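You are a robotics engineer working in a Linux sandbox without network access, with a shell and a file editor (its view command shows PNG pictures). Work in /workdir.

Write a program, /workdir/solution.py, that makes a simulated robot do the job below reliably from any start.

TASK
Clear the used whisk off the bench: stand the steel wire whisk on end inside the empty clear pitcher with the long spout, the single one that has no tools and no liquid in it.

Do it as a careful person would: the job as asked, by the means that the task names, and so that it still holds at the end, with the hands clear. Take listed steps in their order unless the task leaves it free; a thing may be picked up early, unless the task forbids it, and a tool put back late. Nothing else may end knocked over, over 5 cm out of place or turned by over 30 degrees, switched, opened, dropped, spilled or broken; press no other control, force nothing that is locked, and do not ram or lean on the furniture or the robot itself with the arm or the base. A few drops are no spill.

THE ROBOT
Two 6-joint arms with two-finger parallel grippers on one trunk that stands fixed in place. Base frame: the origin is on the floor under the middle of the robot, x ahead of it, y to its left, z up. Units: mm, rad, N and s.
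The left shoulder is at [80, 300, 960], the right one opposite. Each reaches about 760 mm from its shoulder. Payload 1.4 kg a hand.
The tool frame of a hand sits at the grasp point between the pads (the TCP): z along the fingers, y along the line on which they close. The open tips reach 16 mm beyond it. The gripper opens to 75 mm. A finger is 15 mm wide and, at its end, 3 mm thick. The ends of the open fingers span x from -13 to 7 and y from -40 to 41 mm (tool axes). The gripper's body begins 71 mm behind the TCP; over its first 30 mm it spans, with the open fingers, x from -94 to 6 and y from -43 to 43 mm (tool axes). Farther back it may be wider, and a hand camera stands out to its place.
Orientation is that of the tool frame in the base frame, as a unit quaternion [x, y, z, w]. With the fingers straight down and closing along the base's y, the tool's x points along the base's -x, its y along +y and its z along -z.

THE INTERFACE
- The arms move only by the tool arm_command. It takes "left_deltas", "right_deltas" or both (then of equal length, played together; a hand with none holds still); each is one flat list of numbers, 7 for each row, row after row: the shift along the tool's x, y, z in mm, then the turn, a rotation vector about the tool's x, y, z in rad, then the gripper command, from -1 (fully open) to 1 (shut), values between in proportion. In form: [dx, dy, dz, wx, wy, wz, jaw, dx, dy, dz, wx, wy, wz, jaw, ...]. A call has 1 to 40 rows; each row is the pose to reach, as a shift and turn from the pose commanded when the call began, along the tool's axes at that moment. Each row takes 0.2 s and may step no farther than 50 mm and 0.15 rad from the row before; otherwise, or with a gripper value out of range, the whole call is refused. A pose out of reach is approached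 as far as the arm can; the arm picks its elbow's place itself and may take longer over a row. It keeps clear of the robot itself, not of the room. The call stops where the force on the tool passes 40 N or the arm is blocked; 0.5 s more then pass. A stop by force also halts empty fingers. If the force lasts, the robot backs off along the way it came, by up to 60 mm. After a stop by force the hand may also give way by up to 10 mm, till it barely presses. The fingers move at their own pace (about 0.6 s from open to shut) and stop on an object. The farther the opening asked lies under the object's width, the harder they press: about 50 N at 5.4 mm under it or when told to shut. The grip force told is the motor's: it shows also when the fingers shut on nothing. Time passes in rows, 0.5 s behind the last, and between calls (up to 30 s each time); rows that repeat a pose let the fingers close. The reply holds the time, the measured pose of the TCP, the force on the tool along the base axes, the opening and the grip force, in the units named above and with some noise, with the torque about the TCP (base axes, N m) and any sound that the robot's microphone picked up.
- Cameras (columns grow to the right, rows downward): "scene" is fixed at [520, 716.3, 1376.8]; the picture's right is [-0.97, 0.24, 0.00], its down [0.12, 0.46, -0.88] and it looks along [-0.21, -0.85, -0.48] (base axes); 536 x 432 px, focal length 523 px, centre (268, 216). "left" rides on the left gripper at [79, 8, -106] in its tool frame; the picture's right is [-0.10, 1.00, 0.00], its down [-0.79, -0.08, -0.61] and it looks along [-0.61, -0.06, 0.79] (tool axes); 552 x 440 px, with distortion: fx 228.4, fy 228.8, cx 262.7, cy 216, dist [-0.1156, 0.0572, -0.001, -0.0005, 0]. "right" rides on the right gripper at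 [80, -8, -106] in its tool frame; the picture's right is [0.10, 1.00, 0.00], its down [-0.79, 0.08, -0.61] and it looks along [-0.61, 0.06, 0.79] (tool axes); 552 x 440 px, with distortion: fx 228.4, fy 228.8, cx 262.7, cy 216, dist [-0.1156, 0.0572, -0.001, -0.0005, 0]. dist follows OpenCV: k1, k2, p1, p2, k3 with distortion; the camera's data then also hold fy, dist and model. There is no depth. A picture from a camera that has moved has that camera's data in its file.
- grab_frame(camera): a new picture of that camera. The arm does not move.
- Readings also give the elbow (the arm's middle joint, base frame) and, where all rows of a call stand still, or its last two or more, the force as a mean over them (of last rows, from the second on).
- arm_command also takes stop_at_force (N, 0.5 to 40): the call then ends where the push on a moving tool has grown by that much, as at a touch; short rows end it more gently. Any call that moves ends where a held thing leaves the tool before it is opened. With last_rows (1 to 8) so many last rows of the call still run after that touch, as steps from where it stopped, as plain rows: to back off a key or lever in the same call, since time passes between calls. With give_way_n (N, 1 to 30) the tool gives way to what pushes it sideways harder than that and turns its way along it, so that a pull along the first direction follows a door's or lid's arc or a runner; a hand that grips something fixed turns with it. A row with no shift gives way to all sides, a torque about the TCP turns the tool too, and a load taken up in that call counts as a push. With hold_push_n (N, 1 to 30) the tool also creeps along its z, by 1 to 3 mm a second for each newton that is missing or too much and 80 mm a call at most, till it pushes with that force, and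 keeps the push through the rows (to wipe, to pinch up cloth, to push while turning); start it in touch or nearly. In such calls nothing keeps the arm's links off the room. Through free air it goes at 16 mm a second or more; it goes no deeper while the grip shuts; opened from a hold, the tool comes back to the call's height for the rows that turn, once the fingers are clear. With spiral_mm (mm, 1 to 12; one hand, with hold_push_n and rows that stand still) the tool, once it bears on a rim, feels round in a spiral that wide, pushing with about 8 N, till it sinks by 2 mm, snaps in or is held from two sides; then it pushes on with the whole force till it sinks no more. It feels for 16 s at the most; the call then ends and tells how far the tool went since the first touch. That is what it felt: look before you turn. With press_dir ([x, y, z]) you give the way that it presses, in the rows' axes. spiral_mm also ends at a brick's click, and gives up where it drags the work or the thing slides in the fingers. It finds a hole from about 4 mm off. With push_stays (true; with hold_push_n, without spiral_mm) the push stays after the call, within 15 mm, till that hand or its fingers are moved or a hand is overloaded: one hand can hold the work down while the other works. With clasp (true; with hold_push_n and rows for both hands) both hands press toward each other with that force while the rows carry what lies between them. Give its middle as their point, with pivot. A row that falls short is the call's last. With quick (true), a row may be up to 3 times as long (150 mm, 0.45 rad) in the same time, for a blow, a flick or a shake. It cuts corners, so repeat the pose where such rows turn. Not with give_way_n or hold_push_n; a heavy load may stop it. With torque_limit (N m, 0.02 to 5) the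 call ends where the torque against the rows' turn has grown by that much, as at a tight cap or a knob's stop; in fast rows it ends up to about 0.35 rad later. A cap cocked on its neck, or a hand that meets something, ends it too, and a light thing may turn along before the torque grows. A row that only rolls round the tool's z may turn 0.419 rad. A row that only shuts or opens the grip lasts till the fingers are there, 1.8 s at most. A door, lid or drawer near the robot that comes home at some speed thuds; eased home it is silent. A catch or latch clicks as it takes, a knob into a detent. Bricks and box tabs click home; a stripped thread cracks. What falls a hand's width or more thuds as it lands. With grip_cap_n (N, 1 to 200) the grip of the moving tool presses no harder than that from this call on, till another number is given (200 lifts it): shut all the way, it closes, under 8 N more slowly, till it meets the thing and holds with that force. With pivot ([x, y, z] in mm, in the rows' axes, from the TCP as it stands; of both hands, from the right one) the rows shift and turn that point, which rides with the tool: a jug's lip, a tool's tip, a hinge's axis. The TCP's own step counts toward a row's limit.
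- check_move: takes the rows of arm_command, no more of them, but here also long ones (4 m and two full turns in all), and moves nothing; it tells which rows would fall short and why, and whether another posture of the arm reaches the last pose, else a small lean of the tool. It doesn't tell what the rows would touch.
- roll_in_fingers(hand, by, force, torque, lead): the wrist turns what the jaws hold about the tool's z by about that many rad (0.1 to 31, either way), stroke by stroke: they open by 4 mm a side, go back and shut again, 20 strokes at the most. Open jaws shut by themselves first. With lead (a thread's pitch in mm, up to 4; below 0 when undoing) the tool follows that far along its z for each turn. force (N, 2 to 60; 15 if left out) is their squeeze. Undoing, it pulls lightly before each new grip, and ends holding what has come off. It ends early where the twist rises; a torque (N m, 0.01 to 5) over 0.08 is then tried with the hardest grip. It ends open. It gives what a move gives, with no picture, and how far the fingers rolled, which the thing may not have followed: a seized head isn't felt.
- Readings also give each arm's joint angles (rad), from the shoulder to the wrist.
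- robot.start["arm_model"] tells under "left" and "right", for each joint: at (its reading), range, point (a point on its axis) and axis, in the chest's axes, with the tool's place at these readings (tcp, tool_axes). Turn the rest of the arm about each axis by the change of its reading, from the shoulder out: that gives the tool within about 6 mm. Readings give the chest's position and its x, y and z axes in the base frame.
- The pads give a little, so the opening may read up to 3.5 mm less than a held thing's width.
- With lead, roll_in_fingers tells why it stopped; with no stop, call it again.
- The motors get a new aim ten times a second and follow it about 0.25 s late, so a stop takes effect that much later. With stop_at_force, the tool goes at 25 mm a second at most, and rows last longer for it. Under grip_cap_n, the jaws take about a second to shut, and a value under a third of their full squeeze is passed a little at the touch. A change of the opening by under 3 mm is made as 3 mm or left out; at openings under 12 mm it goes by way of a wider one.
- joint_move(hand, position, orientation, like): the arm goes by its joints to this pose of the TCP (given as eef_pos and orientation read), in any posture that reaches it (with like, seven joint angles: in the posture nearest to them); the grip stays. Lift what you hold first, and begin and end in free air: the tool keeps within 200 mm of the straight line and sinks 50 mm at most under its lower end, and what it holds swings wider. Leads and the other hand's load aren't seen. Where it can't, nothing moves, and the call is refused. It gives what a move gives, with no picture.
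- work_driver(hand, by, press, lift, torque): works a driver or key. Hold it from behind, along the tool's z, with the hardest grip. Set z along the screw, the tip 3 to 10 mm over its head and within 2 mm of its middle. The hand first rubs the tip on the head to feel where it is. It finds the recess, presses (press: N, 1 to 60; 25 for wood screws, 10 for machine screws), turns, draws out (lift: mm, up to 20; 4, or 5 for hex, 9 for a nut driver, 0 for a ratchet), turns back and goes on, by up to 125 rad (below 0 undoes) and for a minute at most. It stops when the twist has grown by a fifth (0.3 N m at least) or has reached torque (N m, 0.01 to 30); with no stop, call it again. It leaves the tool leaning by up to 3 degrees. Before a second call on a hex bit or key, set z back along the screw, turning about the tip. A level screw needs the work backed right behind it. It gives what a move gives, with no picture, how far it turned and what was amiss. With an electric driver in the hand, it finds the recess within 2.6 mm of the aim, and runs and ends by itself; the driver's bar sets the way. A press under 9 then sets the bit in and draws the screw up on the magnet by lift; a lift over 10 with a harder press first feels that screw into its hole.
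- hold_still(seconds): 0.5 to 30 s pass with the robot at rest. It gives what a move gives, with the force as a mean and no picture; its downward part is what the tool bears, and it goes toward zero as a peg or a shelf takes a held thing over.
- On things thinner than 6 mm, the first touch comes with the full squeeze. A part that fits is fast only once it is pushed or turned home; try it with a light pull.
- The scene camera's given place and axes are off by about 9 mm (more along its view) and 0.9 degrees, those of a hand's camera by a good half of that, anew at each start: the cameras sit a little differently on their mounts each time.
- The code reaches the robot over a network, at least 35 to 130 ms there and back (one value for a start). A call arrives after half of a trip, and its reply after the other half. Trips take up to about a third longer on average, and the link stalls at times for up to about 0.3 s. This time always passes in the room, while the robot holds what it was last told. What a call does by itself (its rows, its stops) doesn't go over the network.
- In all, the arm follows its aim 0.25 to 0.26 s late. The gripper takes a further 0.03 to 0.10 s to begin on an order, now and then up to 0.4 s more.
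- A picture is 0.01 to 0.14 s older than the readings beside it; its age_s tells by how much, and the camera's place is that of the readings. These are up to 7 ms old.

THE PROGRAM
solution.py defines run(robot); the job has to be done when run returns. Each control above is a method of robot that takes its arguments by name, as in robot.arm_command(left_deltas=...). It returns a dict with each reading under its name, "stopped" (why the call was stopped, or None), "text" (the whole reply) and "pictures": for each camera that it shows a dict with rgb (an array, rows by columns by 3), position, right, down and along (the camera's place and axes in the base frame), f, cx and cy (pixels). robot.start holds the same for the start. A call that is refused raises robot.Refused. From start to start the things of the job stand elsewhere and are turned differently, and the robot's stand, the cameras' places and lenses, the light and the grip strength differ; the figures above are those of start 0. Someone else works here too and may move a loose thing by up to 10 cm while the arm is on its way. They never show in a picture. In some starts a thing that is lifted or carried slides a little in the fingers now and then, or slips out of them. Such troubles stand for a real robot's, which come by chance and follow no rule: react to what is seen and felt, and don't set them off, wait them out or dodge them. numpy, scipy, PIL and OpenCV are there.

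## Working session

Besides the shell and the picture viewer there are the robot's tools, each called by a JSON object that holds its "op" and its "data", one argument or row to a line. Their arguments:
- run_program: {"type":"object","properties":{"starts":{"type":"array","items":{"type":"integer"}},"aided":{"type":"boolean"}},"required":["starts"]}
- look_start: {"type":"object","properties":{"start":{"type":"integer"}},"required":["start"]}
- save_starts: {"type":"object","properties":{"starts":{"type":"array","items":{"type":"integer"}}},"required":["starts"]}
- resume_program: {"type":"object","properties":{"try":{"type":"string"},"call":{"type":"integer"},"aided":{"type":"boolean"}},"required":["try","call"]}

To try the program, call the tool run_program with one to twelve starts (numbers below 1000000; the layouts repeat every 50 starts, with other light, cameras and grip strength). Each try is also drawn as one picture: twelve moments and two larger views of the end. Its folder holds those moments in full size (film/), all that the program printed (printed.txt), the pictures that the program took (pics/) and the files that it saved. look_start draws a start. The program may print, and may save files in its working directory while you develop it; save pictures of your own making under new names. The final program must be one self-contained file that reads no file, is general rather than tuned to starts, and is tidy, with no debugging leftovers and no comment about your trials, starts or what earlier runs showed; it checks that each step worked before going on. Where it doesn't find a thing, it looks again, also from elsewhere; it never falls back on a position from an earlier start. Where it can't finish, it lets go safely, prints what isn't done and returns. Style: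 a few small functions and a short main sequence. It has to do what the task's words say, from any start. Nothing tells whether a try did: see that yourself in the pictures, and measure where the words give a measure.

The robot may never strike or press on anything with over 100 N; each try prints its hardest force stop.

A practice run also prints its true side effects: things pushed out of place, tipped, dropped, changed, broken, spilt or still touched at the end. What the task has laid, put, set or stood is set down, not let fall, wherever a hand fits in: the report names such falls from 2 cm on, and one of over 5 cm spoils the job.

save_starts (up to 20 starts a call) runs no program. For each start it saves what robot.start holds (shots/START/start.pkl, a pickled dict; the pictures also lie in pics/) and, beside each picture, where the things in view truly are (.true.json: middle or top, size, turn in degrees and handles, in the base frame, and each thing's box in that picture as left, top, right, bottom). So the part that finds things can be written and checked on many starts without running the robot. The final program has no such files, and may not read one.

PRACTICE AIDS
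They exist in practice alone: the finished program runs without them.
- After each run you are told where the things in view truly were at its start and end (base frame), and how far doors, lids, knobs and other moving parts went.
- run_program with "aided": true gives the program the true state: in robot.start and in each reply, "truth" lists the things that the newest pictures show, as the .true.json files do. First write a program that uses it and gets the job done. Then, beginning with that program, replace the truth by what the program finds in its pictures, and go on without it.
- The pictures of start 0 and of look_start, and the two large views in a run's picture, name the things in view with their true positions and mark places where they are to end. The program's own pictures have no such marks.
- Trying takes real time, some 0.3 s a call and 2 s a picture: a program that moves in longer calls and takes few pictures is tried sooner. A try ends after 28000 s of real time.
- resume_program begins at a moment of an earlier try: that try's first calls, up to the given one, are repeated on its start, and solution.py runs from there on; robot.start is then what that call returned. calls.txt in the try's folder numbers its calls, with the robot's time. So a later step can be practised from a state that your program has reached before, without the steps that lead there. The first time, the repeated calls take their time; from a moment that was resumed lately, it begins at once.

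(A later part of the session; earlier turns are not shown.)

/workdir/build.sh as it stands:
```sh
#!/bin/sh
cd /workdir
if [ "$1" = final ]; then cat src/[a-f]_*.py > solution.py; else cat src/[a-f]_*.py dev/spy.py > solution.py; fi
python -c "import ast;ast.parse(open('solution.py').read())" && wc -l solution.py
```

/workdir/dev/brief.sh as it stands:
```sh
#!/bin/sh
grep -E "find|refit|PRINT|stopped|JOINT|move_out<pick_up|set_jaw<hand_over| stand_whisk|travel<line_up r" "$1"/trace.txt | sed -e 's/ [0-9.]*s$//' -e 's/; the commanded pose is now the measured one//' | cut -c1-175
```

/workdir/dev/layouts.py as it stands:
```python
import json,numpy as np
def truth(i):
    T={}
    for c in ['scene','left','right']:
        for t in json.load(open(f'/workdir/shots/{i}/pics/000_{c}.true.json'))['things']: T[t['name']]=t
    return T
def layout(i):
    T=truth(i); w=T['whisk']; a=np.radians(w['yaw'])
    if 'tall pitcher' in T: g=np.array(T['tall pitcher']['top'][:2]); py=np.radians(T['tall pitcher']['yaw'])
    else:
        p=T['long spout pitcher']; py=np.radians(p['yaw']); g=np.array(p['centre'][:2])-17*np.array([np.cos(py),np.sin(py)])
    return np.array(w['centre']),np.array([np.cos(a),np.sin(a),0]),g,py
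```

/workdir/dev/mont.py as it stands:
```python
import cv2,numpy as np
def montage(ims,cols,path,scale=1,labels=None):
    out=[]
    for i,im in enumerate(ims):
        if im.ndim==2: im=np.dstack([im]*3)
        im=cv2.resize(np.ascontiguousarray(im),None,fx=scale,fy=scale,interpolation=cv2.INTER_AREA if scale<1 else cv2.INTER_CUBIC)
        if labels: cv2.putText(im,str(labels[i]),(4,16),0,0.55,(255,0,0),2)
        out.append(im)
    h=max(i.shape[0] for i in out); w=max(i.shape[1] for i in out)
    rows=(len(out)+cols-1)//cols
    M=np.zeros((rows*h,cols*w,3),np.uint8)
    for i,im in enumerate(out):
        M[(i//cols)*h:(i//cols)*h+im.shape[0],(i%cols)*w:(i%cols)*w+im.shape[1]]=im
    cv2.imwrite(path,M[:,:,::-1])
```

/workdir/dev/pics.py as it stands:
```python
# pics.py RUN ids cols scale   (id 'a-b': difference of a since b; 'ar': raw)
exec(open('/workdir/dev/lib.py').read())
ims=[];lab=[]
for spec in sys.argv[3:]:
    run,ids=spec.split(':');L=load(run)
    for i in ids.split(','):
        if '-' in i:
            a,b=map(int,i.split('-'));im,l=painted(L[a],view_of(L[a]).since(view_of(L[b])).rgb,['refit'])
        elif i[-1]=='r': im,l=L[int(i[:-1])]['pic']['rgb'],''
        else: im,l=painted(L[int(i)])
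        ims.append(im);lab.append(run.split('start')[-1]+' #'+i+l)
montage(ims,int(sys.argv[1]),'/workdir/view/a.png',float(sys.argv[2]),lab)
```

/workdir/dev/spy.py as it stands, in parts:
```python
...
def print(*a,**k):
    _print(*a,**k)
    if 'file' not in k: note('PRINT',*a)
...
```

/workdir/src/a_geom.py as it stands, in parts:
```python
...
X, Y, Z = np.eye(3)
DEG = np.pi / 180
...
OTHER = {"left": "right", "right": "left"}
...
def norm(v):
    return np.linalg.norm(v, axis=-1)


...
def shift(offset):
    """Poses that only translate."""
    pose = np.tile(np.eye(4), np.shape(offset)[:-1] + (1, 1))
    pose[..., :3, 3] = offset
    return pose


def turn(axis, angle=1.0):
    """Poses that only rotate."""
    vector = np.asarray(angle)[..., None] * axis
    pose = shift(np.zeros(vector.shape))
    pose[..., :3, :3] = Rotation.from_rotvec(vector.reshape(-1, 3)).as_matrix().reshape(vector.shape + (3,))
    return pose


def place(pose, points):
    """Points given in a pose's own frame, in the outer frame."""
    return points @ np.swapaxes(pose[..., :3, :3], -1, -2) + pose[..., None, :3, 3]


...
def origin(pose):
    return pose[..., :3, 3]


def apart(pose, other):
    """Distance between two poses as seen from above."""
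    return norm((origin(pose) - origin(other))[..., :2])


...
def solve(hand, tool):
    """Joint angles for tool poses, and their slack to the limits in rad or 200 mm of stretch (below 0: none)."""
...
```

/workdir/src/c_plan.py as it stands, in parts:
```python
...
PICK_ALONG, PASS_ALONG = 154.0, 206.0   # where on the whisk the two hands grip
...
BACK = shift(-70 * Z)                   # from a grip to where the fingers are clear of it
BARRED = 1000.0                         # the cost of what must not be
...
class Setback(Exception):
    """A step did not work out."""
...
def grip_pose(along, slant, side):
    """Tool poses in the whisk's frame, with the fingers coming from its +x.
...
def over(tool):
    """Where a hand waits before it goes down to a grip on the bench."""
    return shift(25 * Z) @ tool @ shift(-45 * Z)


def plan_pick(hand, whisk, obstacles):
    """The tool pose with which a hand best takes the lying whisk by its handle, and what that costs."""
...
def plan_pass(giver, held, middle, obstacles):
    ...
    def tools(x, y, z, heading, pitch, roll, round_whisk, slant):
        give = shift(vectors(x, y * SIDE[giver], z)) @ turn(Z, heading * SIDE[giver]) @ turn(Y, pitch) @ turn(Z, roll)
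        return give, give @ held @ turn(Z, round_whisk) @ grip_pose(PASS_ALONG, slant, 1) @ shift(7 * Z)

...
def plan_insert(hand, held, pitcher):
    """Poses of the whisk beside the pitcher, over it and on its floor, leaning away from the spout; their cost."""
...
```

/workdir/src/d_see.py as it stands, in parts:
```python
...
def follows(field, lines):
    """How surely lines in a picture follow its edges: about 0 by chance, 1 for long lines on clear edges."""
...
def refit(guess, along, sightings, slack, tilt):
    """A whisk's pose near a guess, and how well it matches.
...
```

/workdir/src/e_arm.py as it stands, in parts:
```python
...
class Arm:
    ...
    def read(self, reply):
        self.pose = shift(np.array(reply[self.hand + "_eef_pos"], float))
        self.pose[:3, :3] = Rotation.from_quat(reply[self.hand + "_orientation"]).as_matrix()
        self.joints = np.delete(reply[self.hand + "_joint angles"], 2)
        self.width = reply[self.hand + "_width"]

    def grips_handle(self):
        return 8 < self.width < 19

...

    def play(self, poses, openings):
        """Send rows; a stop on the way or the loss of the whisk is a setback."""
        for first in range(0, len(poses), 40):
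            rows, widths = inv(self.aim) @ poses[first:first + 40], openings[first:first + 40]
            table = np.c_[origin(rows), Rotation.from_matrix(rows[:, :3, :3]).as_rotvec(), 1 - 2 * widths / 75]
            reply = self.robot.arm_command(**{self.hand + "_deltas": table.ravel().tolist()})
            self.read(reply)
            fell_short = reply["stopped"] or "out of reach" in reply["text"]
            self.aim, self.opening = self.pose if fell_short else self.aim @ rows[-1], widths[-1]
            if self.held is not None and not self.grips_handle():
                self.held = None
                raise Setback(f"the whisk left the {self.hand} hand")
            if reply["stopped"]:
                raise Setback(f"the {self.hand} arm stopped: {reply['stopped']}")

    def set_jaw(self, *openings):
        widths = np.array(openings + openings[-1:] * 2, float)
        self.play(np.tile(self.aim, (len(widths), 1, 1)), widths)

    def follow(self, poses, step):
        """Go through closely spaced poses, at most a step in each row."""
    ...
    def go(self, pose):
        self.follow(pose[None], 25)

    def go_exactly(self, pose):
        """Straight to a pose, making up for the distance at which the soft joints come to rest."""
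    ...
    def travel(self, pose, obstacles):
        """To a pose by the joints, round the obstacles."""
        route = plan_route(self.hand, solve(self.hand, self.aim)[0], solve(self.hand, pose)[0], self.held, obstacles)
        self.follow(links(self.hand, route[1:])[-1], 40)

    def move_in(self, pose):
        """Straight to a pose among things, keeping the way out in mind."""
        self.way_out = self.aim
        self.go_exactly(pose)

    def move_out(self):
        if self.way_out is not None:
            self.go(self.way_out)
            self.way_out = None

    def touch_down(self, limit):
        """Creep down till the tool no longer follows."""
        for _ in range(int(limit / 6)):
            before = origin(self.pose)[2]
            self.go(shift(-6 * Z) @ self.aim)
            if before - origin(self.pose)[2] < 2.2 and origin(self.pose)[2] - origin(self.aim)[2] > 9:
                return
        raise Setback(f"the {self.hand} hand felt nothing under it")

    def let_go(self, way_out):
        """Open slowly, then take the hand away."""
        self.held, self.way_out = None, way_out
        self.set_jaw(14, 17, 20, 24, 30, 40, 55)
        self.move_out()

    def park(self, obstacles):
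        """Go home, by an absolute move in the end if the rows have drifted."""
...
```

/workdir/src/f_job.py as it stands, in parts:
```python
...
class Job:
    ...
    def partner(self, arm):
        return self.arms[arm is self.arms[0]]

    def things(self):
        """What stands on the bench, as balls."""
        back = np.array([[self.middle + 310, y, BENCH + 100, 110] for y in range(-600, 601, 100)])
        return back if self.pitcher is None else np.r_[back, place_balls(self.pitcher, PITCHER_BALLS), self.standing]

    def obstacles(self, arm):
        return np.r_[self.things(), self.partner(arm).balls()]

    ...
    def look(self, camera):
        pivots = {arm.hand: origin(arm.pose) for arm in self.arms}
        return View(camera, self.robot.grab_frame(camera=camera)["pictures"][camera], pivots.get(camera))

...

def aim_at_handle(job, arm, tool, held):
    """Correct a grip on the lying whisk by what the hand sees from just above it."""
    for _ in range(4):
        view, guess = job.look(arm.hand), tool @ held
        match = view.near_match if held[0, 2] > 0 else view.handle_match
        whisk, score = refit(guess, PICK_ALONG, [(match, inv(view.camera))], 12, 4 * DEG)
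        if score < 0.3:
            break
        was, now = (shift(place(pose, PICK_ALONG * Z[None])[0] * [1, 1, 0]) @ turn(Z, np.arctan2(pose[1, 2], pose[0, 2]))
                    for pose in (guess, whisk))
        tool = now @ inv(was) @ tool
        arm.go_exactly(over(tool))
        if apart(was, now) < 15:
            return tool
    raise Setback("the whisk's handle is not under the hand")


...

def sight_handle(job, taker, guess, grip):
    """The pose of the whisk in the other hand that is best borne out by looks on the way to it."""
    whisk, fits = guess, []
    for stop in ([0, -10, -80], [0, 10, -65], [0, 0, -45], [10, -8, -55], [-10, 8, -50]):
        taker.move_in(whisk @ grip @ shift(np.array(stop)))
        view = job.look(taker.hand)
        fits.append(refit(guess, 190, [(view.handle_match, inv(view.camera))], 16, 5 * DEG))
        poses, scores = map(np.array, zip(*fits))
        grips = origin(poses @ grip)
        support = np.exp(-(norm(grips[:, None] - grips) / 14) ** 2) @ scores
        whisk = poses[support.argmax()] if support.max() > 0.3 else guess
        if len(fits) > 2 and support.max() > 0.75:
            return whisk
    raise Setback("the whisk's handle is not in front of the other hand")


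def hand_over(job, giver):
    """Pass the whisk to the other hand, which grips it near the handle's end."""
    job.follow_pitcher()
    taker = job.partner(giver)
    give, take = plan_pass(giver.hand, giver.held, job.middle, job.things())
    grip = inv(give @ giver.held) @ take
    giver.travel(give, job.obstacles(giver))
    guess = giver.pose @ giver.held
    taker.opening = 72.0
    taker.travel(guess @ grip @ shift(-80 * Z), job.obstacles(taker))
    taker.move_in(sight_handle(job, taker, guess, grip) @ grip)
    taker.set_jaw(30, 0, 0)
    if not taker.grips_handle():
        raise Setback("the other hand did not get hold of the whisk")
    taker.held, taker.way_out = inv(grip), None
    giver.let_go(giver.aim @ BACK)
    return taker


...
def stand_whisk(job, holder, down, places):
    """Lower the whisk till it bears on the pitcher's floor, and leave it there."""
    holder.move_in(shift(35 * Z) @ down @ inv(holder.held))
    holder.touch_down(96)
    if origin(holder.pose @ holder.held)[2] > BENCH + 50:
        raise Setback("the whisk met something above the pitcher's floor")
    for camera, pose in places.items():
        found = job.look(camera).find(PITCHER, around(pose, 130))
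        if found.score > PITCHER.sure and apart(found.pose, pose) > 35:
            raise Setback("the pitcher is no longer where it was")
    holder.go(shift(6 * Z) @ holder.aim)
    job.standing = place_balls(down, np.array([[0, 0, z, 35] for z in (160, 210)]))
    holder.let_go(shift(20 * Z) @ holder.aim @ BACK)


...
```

```bash
cd /workdir && awk '{k=$(NF-1)" "$NF; if ($1+0>0 && k!=last) print; if ($1+0>0) last=k; if ($1=="PRINT") print}' runs/013_start48/trace.txt | cut -c1-200; grep -A32 "plan_insert" runs/013_start48/trace.txt | tail -45 | cut -c1-190
```

```text
0.8 move_out<step_back l [ 287.  300. 1032.] F [5. 1. 3.] w 75.0  ([473.0, 202.0, 912.0], 176.0)  [ 533. -161.]
82.9 go_exactly<move_in<stand_whisk r [ 568. -197. 1097.] F [-4. -2.  6.] w 12.6  ([526.0, -190.0, 1016.0], -27.0) [ 6. -6. -4.] [ 520. -166.]
PRINT Setback: the right arm did not get to where it was sent
87.2 move_out<step_back r [ 488. -171. 1276.] F [-2. -1. -7.] w 12.6  ([486.0, -171.0, 1183.0], -169.0) [10. -1. -4.] [ 459. -174.]
204.7 set_jaw<let_go<stand_whisk r [ 512. -189. 1088.] F [-5. -0. -3.] w 55.2  ([490.0, -170.0, 1004.0], -2.0)  [ 459. -173.]
PRINT The whisk stands in the pitcher.
  search plan_insert 0.01 [3.05 2.49 0.  ]
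175.7 travel<line_up r [ 377. -207. 1293.] F [-0.  2. -3.] w 14.4  ([367.0, -203.0, 1208.0], -13.0) [-7.  2.  2.] [ 459. -174.]
  search plan_view 3.00 [ -0.4    0.62 339.96   1.63   0.46  -0.17]
179.8 travel<line_up l [ 312.  -69. 1158.] F [1. 1. 4.] w 55.2  ([366.0, -203.0, 1208.0], -14.0)  [ 459. -174.]
181.0 set_jaw<line_up l [ 311.  -69. 1158.] F [1. 1. 1.] w 55.2  ([366.0, -203.0, 1208.0], -14.0)  [ 459. -174.]
look #24 left line_up [ 186.  -72. 1205.]
look #25 scene line_up [ 252.   88. 1897.]
182.7 go_exactly<line_up r [ 454. -185. 1285.] F [-3. -1. -5.] w 14.4  ([443.0, -181.0, 1200.0], -14.0) [-6.  2.  2.] [ 459. -174.]
183.4 go_exactly<line_up r [ 458. -185. 1296.] F [-3.  1. -5.] w 14.4  ([449.0, -180.0, 1211.0], -28.0) [-7.  1.  2.] [ 459. -174.]
184.2 go_exactly<line_up r [ 459. -185. 1287.] F [4. 2. 4.] w 14.4  ([449.0, -180.0, 1201.0], -16.0) [-7.  2.  1.] [ 459. -174.]
look #26 left sight_head<line_up [ 186.  -73. 1205.]
  find #26 left pitcher 0.81 err [-8. -4.] -2 0.5s
look #27 scene sight_head<line_up [ 252.   88. 1897.]
  find #27 scene pitcher 0.73 err [ 9. 13.] -1 0.5s
  refit sight_head head_match [26] 0.73 [0.76] shift [ 16.  -2. -12.] tilt [-4. -5.]
  search plan_insert 0.06 [ 3.14 -3.75  0.11]
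186.8 go_exactly<line_up r [ 435. -181. 1298.] F [-2. -1. -8.] w 14.4  ([424.0, -176.0, 1213.0], -32.0) [-24.  -1.  16.] [ 459. -174.]
187.6 go_exactly<line_up r [ 426. -178. 1306.] F [-1. -2. -5.] w 14.4  ([416.0, -172.0, 1222.0], -40.0) [-24.  -1.  16.] [ 459. -174.]
188.4 go_exactly<line_up r [ 428. -177. 1304.] F [ 2. -0.  4.] w 14.4  ([417.0, -171.0, 1219.0], -36.0) [-25.  -0.  16.] [ 459. -174.]
190.6 go_exactly<move_in<stand_whisk r [ 506. -189. 1153.] F [-0.  1.  1.] w 14.4  ([469.0, -179.0, 1074.0], -12.0) [-25.   0.  14.] [ 459. -174.]
191.4 go_exactly<move_in<stand_whisk r [ 510. -189. 1149.] F [2. 1. 4.] w 14.4  ([474.0, -179.0, 1070.0], -13.0) [-24.   1.  14.] [ 459. -174.]
192.2 touch_down<stand_whisk r [ 512. -189. 1138.] F [6. 1. 4.] w 14.4  ([475.0, -180.0, 1059.0], -12.0) [-24.   0.  13.] [ 459. -174.]
193.0 touch_down<stand_whisk r [ 514. -188. 1128.] F [7. 2. 6.] w 14.4  ([476.0, -179.0, 1048.0], -12.0) [-24.   0.  13.] [ 459. -174.]
193.8 touch_down<stand_whisk r [ 514. -189. 1123.] F [8. 3. 5.] w 14.4  ([476.0, -180.0, 1044.0], -12.0) [-24.  -0.  13.] [ 459. -174.]
194.6 touch_down<stand_whisk r [ 513. -189. 1117.] F [4. 0. 3.] w 14.4  ([476.0, -180.0, 1038.0], -12.0) [-24.   0.  14.] [ 459. -174.]
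195.4 touch_down<stand_whisk r [ 514. -189. 1109.] F [6. 1. 3.] w 14.4  ([476.0, -180.0, 1030.0], -12.0) [-24.   0.  13.] [ 459. -174.]
196.2 touch_down<stand_whisk r [ 514. -189. 1105.] F [6. 2. 4.] w 14.4  ([477.0, -180.0, 1026.0], -12.0) [-23.   1.  13.] [ 459. -174.]
197.1 touch_down<stand_whisk r [ 514. -189. 1099.] F [4. 2. 2.] w 14.4  ([477.0, -180.0, 1020.0], -12.0) [-23.   0.  14.] [ 459. -174.]
197.9 touch_down<stand_whisk r [ 513. -189. 1093.] F [4. 1. 1.] w 14.4  ([476.0, -180.0, 1013.0], -12.0) [-24.   1.  13.] [ 459. -174.]
198.7 touch_down<stand_whisk r [ 511. -188. 1092.] F [-2. -0. -1.] w 14.4  ([475.0, -180.0, 1013.0], -13.0) [-23.   0.  13.] [ 459. -174.]
199.5 touch_down<stand_whisk r [ 512. -188. 1092.] F [5. 0. 7.] w 14.4  ([475.0, -180.0, 1013.0], -12.0) [-24.  -2.  14.] [ 459. -174.]
200.3 touch_down<stand_whisk r [ 513. -188. 1091.] F [3. 1. 5.] w 14.4  ([476.0, -180.0, 1013.0], -12.0) [-25.  -4.  15.] [ 459. -174.]
look #28 left stand_whisk [ 186.  -73. 1204.]
  find #28 left pitcher 0.73 err [-8. -4.] -1 0.5s
look #29 scene stand_whisk [ 252.   88. 1897.]
  find #29 scene pitcher 0.52 err [11. 11.] -1 0.4s
202.3 stand_whisk r [ 513. -188. 1091.] F [-5. -1. -3.] w 14.4  ([476.0, -180.0, 1013.0], -12.0) [-25.  -3.  15.] [ 459. -174.]
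204.7 set_jaw<let_go<stand_whisk r [ 512. -189. 1088.] F [-5. -0. -3.] w 55.2  ([490.0, -170.0, 1004.0], -2.0)  [ 459. -173.]
206.1 move_out<let_go<stand_whisk r [ 463. -207. 1143.] F [-1.  2. -4.] w 55.2  ([490.0, -170.0, 1004.0], -2.0)  [ 459. -173.]
209.2 travel<park<park l [ 292.  250. 1138.] F [ 1. -3.  0.] w 55.2  ([490.0, -170.0, 1004.0], -2.0)  [ 459. -173.]
211.7 travel<park<park r [ 293. -248. 1141.] F [-1. -2. -1.] w 55.2  ([490.0, -170.0, 1004.0], -2.0)  [ 459. -173.]
look #30 scene whisk_stands [ 252.   88. 1897.]
  find #30 scene pitcher 0.63 err [ 7. 12.] 0 0.4s
  search whisk_stands -0.86 [  3.44   0.56 -28.    -0.08]
PRINT The whisk stands in the pitcher.
```

```bash
cd /workdir && cat > dev/ends.py <<'EOF'
# ends.py PAT: error of the whisk at the bottom, push of the pitcher, final lean
exec(open('/workdir/dev/lib.py').read())
import re
for d in sorted(glob.glob('/workdir/runs/'+sys.argv[1])):
    T=open(d+'/trace.txt').read().split('\n');s=int(d.split('start')[-1]);py=layout(s%50)[3]
    idx=[i for i,l in enumerate(T) if 'touch_down<stand_whisk' in l]
    if not idx: print(s,'none');continue
    i=idx[-1];num=lambda t:np.array(re.findall(r'-?\d+\.?\d*',t),float)
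    j=max(k for k in range(i) if 'search plan_insert' in T[k]);toward=num(T[j].split('[')[1])[0]+py
    r=max(k for k in range(i) if 'refit sight_head' in T[k])
    def parse(l): return num(l.split('([')[1].split(']')[0]),num(l.rsplit('[',1)[1])
    w,p=parse(T[i]);p0=parse([l for l in T[:j] if '([' in l][-1])[1];we,pe=parse([l for l in T if '([' in l][-1])
    u=np.array([np.cos(toward),np.sin(toward)]);e=w[:2]-p0-36*u
    print(s,'err along/across',round(e@u),round(e@[-u[1],u[0]]),'push',round(norm(pe-p0)),'end z',we[2],'off',round(norm(we[:2]-pe)),T[r][30:])
EOF
python dev/ends.py '01[23]_*'
```

```text
31 err along/across 1 -1 push 1 end z 1015.0 off 48 [17, 18] 1.60 [0.96 0.65] shift [-0.  7. -4.] tilt [ 0. -0.]
32 err along/across 1 -19 push 0 end z 1016.0 off 49 [13, 14] 1.32 [0.57 0.82] shift [ 27. -17.  10.] tilt [6. 4.]
33 err along/across 24 1 push 12 end z 1014.0 off 48 [12] 0.75 [0.79] shift [ 11.   8. -16.] tilt [8. 3.]
34 err along/across -1 -9 push 0 end z 1013.0 off 43 [18] 0.93 [0.94] shift [7. 3. 4.] tilt [ 2. -3.]
35 err along/across 0 -1 push 0 end z 1014.0 off 47 [12, 13] 1.51 [0.88 0.66] shift [ 15.  14. -10.] tilt [ 0. -4.]
36 err along/across 5 -8 push 0 end z 1017.0 off 50 [13, 14] 1.41 [0.52 0.91] shift [ -4. -13.  11.] tilt [-2. -1.]
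37 err along/across -1 -2 push 2 end z 1017.0 off 49 [13, 14] 1.41 [0.62 0.84] shift [-23. -20.  -2.] tilt [ 4. -5.]
38 err along/across -11 -18 push 0 end z 1009.0 off 39 [60, 61] 1.24 [0.94 0.34] shift [-10.  -0.  27.] tilt [1. 1.]
39 err along/across -18 4 push 0 end z 1013.0 off 43 [30] 0.82 [0.84] shift [ 3. 20.  5.] tilt [2. 2.]
40 err along/across -8 7 push 0 end z 1014.0 off 46 [12, 13] 1.74 [0.81 0.94] shift [-10.  -1. -12.] tilt [-1.  1.]
41 err along/across -4 6 push 0 end z 1014.0 off 47 [13, 14] 1.40 [0.95 0.47] shift [3. 9. 3.] tilt [2. 4.]
42 err along/across 3 -8 push 1 end z 1016.0 off 49 [68] 0.94 [0.95] shift [10.  0. -1.] tilt [-0. -4.]
43 err along/across -4 -3 push 0 end z 1014.0 off 45 [12] 0.85 [0.87] shift [ -5.   2. -15.] tilt [2. 4.]
44 err along/across -5 0 push 0 end z 1015.0 off 48 [37] 0.84 [0.84] shift [-6. -8.  1.] tilt [2. 1.]
45 err along/across -12 8 push 1 end z 1014.0 off 46 [12] 0.77 [0.79] shift [14.  2.  7.] tilt [-2. -0.]
46 err along/across -8 16 push 0 end z 1012.0 off 43 [54] 0.90 [0.93] shift [ 14. -13.   9.] tilt [-2. -3.]
47 err along/across 2 0 push 0 end z 1016.0 off 49 [22] 0.73 [0.75] shift [17. -2. 17.] tilt [ 3. -1.]
48 err along/across -18 -2 push 1 end z 1004.0 off 31 [26] 0.73 [0.76] shift [ 16.  -2. -12.] tilt [-4. -5.]
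```

```bash
cd /workdir && python - <<'EOF'
def sub(f,a,b):
    s=open(f).read(); assert s.count(a)==1,(f,a,s.count(a)); open(f,'w').write(s.replace(a,b))
E='src/e_arm.py';J='src/f_job.py'
sub(E,'def play(self, poses, openings):','def play(self, poses, openings, **options):')
sub(E,'table.ravel().tolist()})','table.ravel().tolist()}, **options)')
sub(E,'def set_jaw(self, *openings):','def set_jaw(self, *openings, **options):')
sub(E,'(len(widths), 1, 1)), widths)','(len(widths), 1, 1)), widths, **options)')
sub(E,'''        self.way_out = self.aim
        self.go_exactly(pose)''','''        if self.way_out is None:
            self.way_out = self.aim
        self.go_exactly(pose)''')
sub(E,'''        """Creep down till the tool no longer follows."""''','''        """Creep down till the tool no longer follows, and stay in light touch."""''')
sub(E,'''origin(self.aim)[2] > 9:
                return
''','''origin(self.aim)[2] > 9:
                return self.go(shift(6 * Z) @ self.aim)
''')
sub(J,'''    holder.go(shift(6 * Z) @ holder.aim)
''','')
s=open(J).read()
a=s.index('def aim_at_handle');b=s.index('def sight_handle')
s=s[:a]+'''def go_over(job, arm, whisk):
    """Bring a hand over the lying whisk; gives the whisk's pose in the grip that is to follow."""
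    tool, cost = plan_pick(arm.hand, whisk, job.obstacles(arm))
    if cost >= BARRED:
        raise Setback("no clear pose within reach to pick the whisk up")
    arm.opening = 60.0
    arm.travel(over(tool), job.obstacles(arm))
    return inv(tool) @ whisk


def aim_at_handle(job, arm, whisk):
    """The tool pose for gripping the lying whisk, by what the hand sees from just above it, and the whisk's pose in it."""
    held = go_over(job, arm, whisk)
    for _ in range(4):
        view = job.look(arm.hand)
        match = view.near_match if held[0, 2] > 0 else view.handle_match
        fitted, score = refit(whisk, PICK_ALONG, [(match, inv(view.camera))], 12, 4 * DEG)
        if score < 0.3:
            break
        was, now = (shift(place(pose, PICK_ALONG * Z[None])[0] * [1, 1, 0]) @ turn(Z, np.arctan2(pose[1, 2], pose[0, 2]))
                    for pose in (whisk, fitted))
        whisk = now @ inv(was) @ whisk
        tool = whisk @ inv(held)
        if solve(arm.hand, np.stack([tool, over(tool)]))[1].min() < -0.03:
            held = go_over(job, arm, whisk)
        else:
            arm.go_exactly(over(tool))
            if apart(was, now) < 15:
                return tool, held
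    raise Setback("the whisk's handle is not under the hand")


def close_on_bench(arm):
    """Shut the fingers by stages along the bench's top, lifting them where they catch on its edge."""
    for opening in (44, 32, 22):
        arm.touch_down(60)
        for _ in range(8):
            arm.set_jaw(opening, opening, grip_cap_n=15)
            if arm.width < opening + 4:
                break
            arm.go(shift(4 * Z) @ arm.aim)
    arm.touch_down(60)
    arm.set_jaw(10, 0, 0, grip_cap_n=200)


def pick_up(job, whisk):
    """Take the whisk with the hand whose partner can stand it in the pitcher."""
    def price(arm):
        passed = inv(grip_pose(PASS_ALONG, 20 * DEG, 1))
        return (plan_pick(arm.hand, whisk, job.things())[1]
                + min(plan_insert(OTHER[arm.hand], passed, job.pitcher)[1], BARRED / 2))

    arm = min(job.arms, key=price)
    job.park(job.partner(arm))
    tool, held = aim_at_handle(job, arm, whisk)
    arm.move_in(shift((20 + 22 * abs(tool[2, 1])) * Z) @ tool)
    close_on_bench(arm)
    if not arm.grips_handle():
        raise Setback("the fingers did not shut on the whisk's handle")
    arm.held = held
    arm.go(shift(45 * Z) @ arm.aim)
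    arm.move_out()
    return arm


'''+s[b:]
open(J,'w').write(s)
sub(J,'''    taker.move_in(sight_handle(job, taker, guess, grip) @ grip)
    taker.set_jaw(30, 0, 0)
    if not taker.grips_handle():
        raise Setback("the other hand did not get hold of the whisk")
    taker.held, taker.way_out = inv(grip), None
    giver.let_go(giver.aim @ BACK)
    return taker
''','''    take = sight_handle(job, taker, guess, grip) @ grip
    for deeper in (0, 14):
        taker.move_in(take @ shift(deeper * Z))
        taker.set_jaw(30, 0, 0, grip_cap_n=200)
        if taker.grips_handle():
            taker.held, taker.way_out = inv(grip), None
            giver.let_go(giver.aim @ BACK)
            return taker
        taker.set_jaw(72, 72)
    raise Setback("the other hand did not get hold of the whisk")
''')
sub('src/c_plan.py','grip_pose(PASS_ALONG, slant, 1) @ shift(7 * Z)','grip_pose(PASS_ALONG, slant, 1) @ shift(11 * Z)')
EOF
./build.sh
```

```text
1031 solution.py
```

{"op": "run_program", "data": {
  "starts": [46,38,44,48,42,47,49,24],
  "aided": true
}}

```text
start 46: the program ran to its end; ended at 121 s after 85 calls; force stops 0; side effects: none; picture: runs/015_start46/film.png
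truly, at the start (base frame, mm): whisk middle [525.0, 80.0, 912.0], turned -95.0 degrees; tall pitcher top [689.0, -139.0, 904.0], turned 40.0 degrees; long spout pitcher middle [702.0, -128.0, 974.0], turned 40.0 degrees
truly, at the end (base frame, mm): whisk middle [667.0, -176.0, 1013.0], turned -144.0 degrees; tall pitcher top [689.0, -139.0, 904.0], turned 40.0 degrees
truly, parts that move: scoop release wire turns from 0 (shut) to 2 (open) degrees: -0 at the start, -0 to -0 on the way, -0 at the end
The whisk stands in the pitcher.

start 38: the program ran to its end; ended at 479 s after 366 calls; force stops 0; side effects: none; picture: runs/015_start38/film.png
truly, at the start (base frame, mm): whisk middle [591.0, 90.0, 912.0], turned 35.0 degrees; tall pitcher top [562.0, -270.0, 904.0], turned -149.0 degrees; batter jug middle [465.0, 620.0, 980.0], turned -70.0 degrees; long spout pitcher middle [547.0, -279.0, 974.0], turned -149.0 degrees; infrared thermometer middle [710.0, 390.0, 916.0], turned -78.0 degrees
truly, at the end (base frame, mm): whisk middle [600.0, -240.0, 1016.0], turned 37.0 degrees; tall pitcher top [562.0, -270.0, 904.0], turned -149.0 degrees; long spout pitcher middle [547.0, -279.0, 974.0], turned -149.0 degrees; batter jug middle [465.0, 620.0, 980.0], turned -70.0 degrees
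truly, parts that move: blender button slides from 0 (shut) to 2 (open) mm: -0 at the start, -0 to -0 on the way, -0 at the end; thermometer button slides from 0 (shut) to 2 (open) mm: -0 at the start, -0 to -0 on the way, -0 at the end; scoop release wire turns from 0 (shut) to 2 (open) degrees: -0 at the start, -0 to -0 on the way, -0 at the end
Setback: the whisk's handle is not in front of the other hand
Setback: the whisk left the left hand
Setback: the whisk's handle is not in front of the other hand
Setback: the whisk's handle is not in front of the other hand
Setback: the whisk left the left hand
Setback: the whisk left the left hand
The whisk stands in the pitcher.

start 44: the program ran to its end; ended at 118 s after 85 calls; force stops 0; side effects: none; picture: runs/015_start44/film.png
truly, at the start (base frame, mm): whisk middle [618.0, 151.0, 912.0], turned -67.0 degrees; tall pitcher top [593.0, -190.0, 904.0], turned -161.0 degrees; long spout pitcher middle [577.0, -196.0, 974.0], turned -161.0 degrees
truly, at the end (base frame, mm): whisk middle [568.0, -155.0, 1012.0], turned 140.0 degrees; tall pitcher top [593.0, -190.0, 904.0], turned -160.0 degrees; long spout pitcher middle [577.0, -196.0, 974.0], turned -160.0 degrees
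The whisk stands in the pitcher.

start 48: the program ran to its end; ended at 167 s after 119 calls; force stops 0; side effects: none; picture: runs/015_start48/film.png
truly, at the start (base frame, mm): whisk middle [473.0, 202.0, 912.0], turned 176.0 degrees; tall pitcher top [533.0, -161.0, 904.0], turned 166.0 degrees; long spout pitcher middle [517.0, -157.0, 974.0], turned 166.0 degrees; colour cup middle [650.0, -560.0, 939.0], turned -90.0 degrees
truly, at the end (base frame, mm): whisk middle [532.0, -206.0, 1013.0], turned -118.0 degrees; tall pitcher top [534.0, -161.0, 904.0], turned 166.0 degrees; long spout pitcher middle [517.0, -156.0, 974.0], turned 166.0 degrees
truly, parts that move: blender button slides from 0 (shut) to 2 (open) mm: -0 at the start, -0 to -0 on the way, -0 at the end; thermometer button slides from 0 (shut) to 2 (open) mm: -0 at the start, -0 to -0 on the way, -0 at the end; scoop release wire turns from 0 (shut) to 2 (open) degrees: -0 at the start, -0 to -0 on the way, -0 at the end
Setback: the whisk left the left hand
The whisk stands in the pitcher.

start 42: the program ran to its end; ended at 133 s after 93 calls; force stops 0; side effects: none; picture: runs/015_start42/film.png
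truly, at the start (base frame, mm): whisk middle [384.0, 198.0, 912.0], turned 107.0 degrees; tall pitcher top [524.0, -75.0, 904.0], turned -165.0 degrees; long spout pitcher middle [508.0, -79.0, 974.0], turned -165.0 degrees; colour cup middle [650.0, -560.0, 939.0], turned -90.0 degrees
truly, at the end (base frame, mm): whisk middle [559.0, -107.0, 1015.0], turned -41.0 degrees; tall pitcher top [524.0, -75.0, 904.0], turned -165.0 degrees; long spout pitcher middle [508.0, -79.0, 974.0], turned -165.0 degrees
truly, parts that move: scoop release wire turns from 0 (shut) to 2 (open) degrees: -0 at the start, -0 to -0 on the way, -0 at the end
The whisk stands in the pitcher.

start 47: the program ran to its end; ended at 115 s after 86 calls; force stops 0; side effects: none; picture: runs/015_start47/film.png
truly, at the start (base frame, mm): whisk middle [382.0, 339.0, 912.0], turned 86.0 degrees; tall pitcher top [560.0, 0.0, 904.0], turned 0.0 degrees; long spout pitcher middle [577.0, 0.0, 974.0], turned 0.0 degrees; colour cup middle [650.0, -510.0, 939.0], turned -90.0 degrees
truly, at the end (base frame, mm): whisk middle [517.0, -7.0, 1013.0], turned -174.0 degrees; tall pitcher top [560.0, 0.0, 904.0], turned 0.0 degrees; long spout pitcher middle [577.0, 0.0, 974.0], turned 0.0 degrees
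truly, parts that move: scoop release wire turns from 0 (shut) to 2 (open) degrees: -0 at the start, -0 to -0 on the way, -0 at the end
The whisk stands in the pitcher.

start 49: the program ran to its end; ended at 126 s after 87 calls; force stops 0; side effects: none; picture: runs/015_start49/film.png
truly, at the start (base frame, mm): whisk middle [469.0, 100.0, 912.0], turned -177.0 degrees; tall pitcher top [496.0, -119.0, 904.0], turned -131.0 degrees; long spout pitcher middle [485.0, -132.0, 974.0], turned -131.0 degrees
truly, at the end (base frame, mm): whisk middle [529.0, -83.0, 1015.0], turned 65.0 degrees; tall pitcher top [496.0, -119.0, 904.0], turned -131.0 degrees; long spout pitcher middle [485.0, -132.0, 974.0], turned -131.0 degrees
truly, parts that move: blender button slides from 0 (shut) to 2 (open) mm: -0 at the start, -0 to -0 on the way, -0 at the end
The whisk stands in the pitcher.

start 24: the program ran to its end; ended at 279 s after 191 calls; force stops 0; side effects: none; picture: runs/015_start24/film.png
truly, at the start (base frame, mm): whisk middle [674.0, 203.0, 912.0], turned 76.0 degrees; tall pitcher top [635.0, -209.0, 904.0], turned 141.0 degrees; long spout pitcher middle [622.0, -198.0, 974.0], turned 141.0 degrees
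truly, at the end (base frame, mm): whisk middle [602.0, -243.0, 1014.0], turned -129.0 degrees; tall pitcher top [635.0, -209.0, 904.0], turned 141.0 degrees; long spout pitcher middle [622.0, -198.0, 974.0], turned 141.0 degrees
truly, parts that move: blender button slides from 0 (shut) to 2 (open) mm: -0 at the start, -0 to -0 on the way, -0 at the end
Setback: the whisk left the left hand
Setback: the whisk left the left hand
Setback: the whisk left the left hand
The whisk stands in the pitcher.
```

```bash
cd /workdir; dev/brief.sh runs/015_start38 | grep -v "find"; for s in 38 48 24; do echo == $s; grep -B3 "PRINT.*left the" runs/015_start$s/trace.txt | cut -c1-90,150-260; done
```

```text
  refit aim_at_handle handle_match [4] 0.36 [0.41] shift [15. 18.  5.] tilt [4. 1.]
  refit aim_at_handle handle_match [5] 0.47 [0.5] shift [13.  2.  3.] tilt [4. 1.]
44.1 move_out<pick_up l [590.  97. 974.] F [ 9. -5.  1.] w 13.0  ([564.0, 83.0, 964.0], 36.0) [-6. -4.  2.] [ 562. -270.]
  refit sight_handle handle_match [7] 0.38 [0.39] shift [11.  8. -4.] tilt [0. 2.]
  refit sight_handle handle_match [8] 0.27 [0.3] shift [ 16. -17.  13.] tilt [0. 1.]
  refit sight_handle handle_match [9] 0.32 [0.33] shift [  4. -12.   7.] tilt [-2.  2.]
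  refit sight_handle handle_match [10] 0.35 [0.38] shift [ -2. -20.  14.] tilt [-3.  0.]
  refit sight_handle handle_match [11] 0.29 [0.32] shift [ 15. -20.   9.] tilt [-3. -2.]
PRINT Setback: the whisk's handle is not in front of the other hand
  refit aim_at_handle handle_match [16] 0.40 [0.45] shift [10. -5. 10.] tilt [ 6. -5.]
120.3 move_out<pick_up l [576.  39. 959.] F [12. -6.  4.] w 13.3  ([543.0, 64.0, 951.0], -28.0) [-7. -6. -7.] [ 562. -270.]
123.8 travel<hand_over l [ 569.  139. 1003.] F [-0.  0. -1.] w 0.0 stopped in row 5 (left hand): the held thing left the tool ([559.0, 125.0, 912.0], -44.0) [-84.  22.  19.] [
PRINT Setback: the whisk left the left hand
  refit aim_at_handle handle_match [22] 0.37 [0.42] shift [  9. -12.  14.] tilt [ 6. -3.]
  refit aim_at_handle handle_match [23] 0.43 [0.45] shift [ 4. -0.  3.] tilt [6. 0.]
165.9 move_out<pick_up l [577. 108. 964.] F [12. -4.  4.] w 13.5  ([538.0, 145.0, 948.0], -44.0) [-13.   2. -19.] [ 562. -270.]
  refit sight_handle handle_match [25] 0.31 [0.36] shift [-25.  21.   1.] tilt [ 1. -4.]
  refit sight_handle handle_match [26] 0.31 [0.34] shift [-18.   6. -19.] tilt [ 3. -1.]
  refit sight_handle handle_match [27] 0.29 [0.34] shift [-7. 12.  1.] tilt [-9.  4.]
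  refit sight_handle handle_match [28] 0.27 [0.3] shift [11. -7. 15.] tilt [ 4. -3.]
  refit sight_handle handle_match [29] 0.25 [0.27] shift [-7. -8. -9.] tilt [2. 6.]
PRINT Setback: the whisk's handle is not in front of the other hand
  refit aim_at_handle handle_match [34] 0.37 [0.42] shift [13. -2. 11.] tilt [ 5. -3.]
241.9 move_out<pick_up l [563. 124. 975.] F [10. -2.  4.] w 13.5  ([525.0, 141.0, 965.0], -17.0) [-6. -4. -7.] [ 562. -270.]
  refit sight_handle handle_match [36] 0.21 [0.25] shift [-14.  26.  10.] tilt [ 1. -2.]
  refit sight_handle handle_match [37] 0.25 [0.28] shift [-13.  20.  14.] tilt [-3. -3.]
  refit sight_handle handle_match [38] 0.27 [0.3] shift [-21.   9.  15.] tilt [-2.  3.]
  refit sight_handle handle_match [39] 0.23 [0.26] shift [19. -3. 15.] tilt [1. 1.]
  refit sight_handle handle_match [40] 0.21 [0.25] shift [-10.   2.  21.] tilt [-6.  4.]
PRINT Setback: the whisk's handle is not in front of the other hand
  refit aim_at_handle handle_match [45] 0.41 [0.45] shift [11. -5. 13.] tilt [ 5. -2.]
322.0 pick_up l [592. 159. 962.] F [ 5. -1.  1.] w 0.0 stopped in row 2 (left hand): the held thing left the tool ([555.0, 165.0, 912.0], -4.0) [-46.  -3.  -2.] [ 562. -270.]
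PRINT Setback: the whisk left the left hand
  refit aim_at_handle handle_match [50] 0.42 [0.48] shift [10. 15. -6.] tilt [6. 4.]
  refit aim_at_handle handle_match [51] 0.41 [0.44] shift [7. 1. 3.] tilt [6. 0.]
365.2 pick_up l [600. 155. 974.] F [ 4. -1.  1.] w 0.0 stopped in row 2 (left hand): the held thing left the tool ([564.0, 159.0, 912.0], -4.0) [-57.  -1.  -1.] [ 562. -270.]
PRINT Setback: the whisk left the left hand
  refit aim_at_handle handle_match [56] 0.38 [0.43] shift [ 16. -13.  11.] tilt [ 5. -3.]
  refit aim_at_handle handle_match [57] 0.44 [0.47] shift [10. -4.  6.] tilt [ 5. -0.]
410.9 move_out<pick_up l [578. 159. 964.] F [13. -3.  4.] w 13.3  ([542.0, 165.0, 960.0], -5.0) [-1. -2. -2.] [ 562. -270.]
  refit sight_handle handle_match [59] 0.35 [0.41] shift [-30.   8. -16.] tilt [ 6. -1.]
  refit sight_handle handle_match [60] 0.34 [0.42] shift [-36.  17. -16.] tilt [2. 4.]
  refit sight_handle handle_match [61] 0.45 [0.52] shift [-31.   1. -18.] tilt [6. 2.]
428.5 set_jaw<hand_over r [592. 111. 993.] F [-2. -2.  2.] w 14.0  ([549.0, 180.0, 980.0], -65.0)  [ 562. -270.]
440.5 travel<line_up r [ 465. -294. 1292.] F [3. 2. 6.] w 14.0  ([467.0, -289.0, 1228.0], -164.0) [ 3. -4. 24.] [ 562. -270.]
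  refit sight_head head_match [66] 0.58 [0.6] shift [-17.  -5.  12.] tilt [-1.  2.]
look #67 scene stand_whisk [ 128.   21. 1879.]
PRINT The whisk stands in the pitcher.
== 38
  find #17 scene pitcher 0.72 err [11. 19.] -3 0.6s
  search plan_pass 1.08 [ 568.84  141.74 1016.69   -0.85    2.17    0.12    1.45    0.17]
123.8 travel<hand_over l [ 569.  139. 1003.] F [-0.  0. -1.] w 0.0 stopped in row 5 (left now the measured one ([559.0, 125.0, 912.0], -44.0) [-84.  22.  19.] [ 562. -270.]
PRINT Setback: the whisk left the left hand
--
318.7 touch_down<close_on_bench<pick_up l [593. 160. 924.] F [-7.  2. -2.] w 22.9  ([554.0
320.5 set_jaw<close_on_bench<pick_up l [594. 160. 924.] F [-5.  2.  0.] w 13.3  ([554.0, 1
322.0 pick_up l [592. 159. 962.] F [ 5. -1.  1.] w 0.0 stopped in row 2 (left hand): the hured one ([555.0, 165.0, 912.0], -4.0) [-46.  -3.  -2.] [ 562. -270.]
PRINT Setback: the whisk left the left hand
--
361.7 touch_down<close_on_bench<pick_up l [598. 156. 926.] F [-7.  2. -2.] w 21.8  ([555.0
363.5 set_jaw<close_on_bench<pick_up l [599. 156. 926.] F [-2. -0. -0.] w 13.3  ([556.0, 1
365.2 pick_up l [600. 155. 974.] F [ 4. -1.  1.] w 0.0 stopped in row 2 (left hand): the hured one ([564.0, 159.0, 912.0], -4.0) [-57.  -1.  -1.] [ 562. -270.]
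PRINT Setback: the whisk left the left hand
== 48
45.0 touch_down<close_on_bench<pick_up l [435. 200. 916.] F [-4.  2.  3.] w 21.9  ([473.0,
46.8 set_jaw<close_on_bench<pick_up l [436. 200. 916.] F [-4.  1.  2.] w 13.5  ([473.0, 19
48.5 pick_up l [434. 200. 953.] F [ 0.  1. -0.] w 0.0 stopped in row 2 (left hand): the hered one ([467.0, 195.0, 912.0], 175.0) [-36.  -3.   7.] [ 533. -161.]
PRINT Setback: the whisk left the left hand
== 24
  find #7 scene pitcher 0.90 err [ 9. 15.] 1 0.8s
  search plan_pass 1.11 [ 608.74  154.88 1018.34   -0.51    2.39   -1.95    0.48    0.41]
65.6 travel<hand_over l [ 607.  196. 1020.] F [-1.  0.  0.] w 0.0 stopped in row 16 (left now the measured one ([642.0, 253.0, 912.0], 179.0) [-34. 107.  79.] [ 635. -209.]
PRINT Setback: the whisk left the left hand
--
106.9 touch_down<close_on_bench<pick_up l [605. 256. 923.] F [-8.  1. -2.] w 22.1  ([642.0
108.7 set_jaw<close_on_bench<pick_up l [606. 255. 924.] F [-2.  1.  1.] w 13.2  ([643.0, 2
110.6 pick_up l [606. 256. 965.] F [1. 0. 1.] w 0.0 stopped in row 2 (left hand): the heldd one ([636.0, 257.0, 912.0], 177.0) [-49.   1.  13.] [ 635. -209.]
PRINT Setback: the whisk left the left hand
--
  find #19 scene pitcher 0.90 err [ 9. 15.] 1 0.5s
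  search plan_pass 3.49 [ 597.33  168.34 1119.78   -1.11    1.76   -2.19    2.21    0.2 ]
164.4 travel<hand_over l [ 616.  175. 1029.] F [2. 0. 0.] w 0.0 stopped in row 9 (left han the measured one ([617.0, 142.0, 911.0], 166.0) [-86.  80.  31.] [ 635. -209.]
PRINT Setback: the whisk left the left hand
```

```bash
cd /workdir && python dev/pics.py 4 0.85 015_start38:7,9,25,27,36,38,59,61,7r,25r,36r,59r
```

```text
(no output)
```

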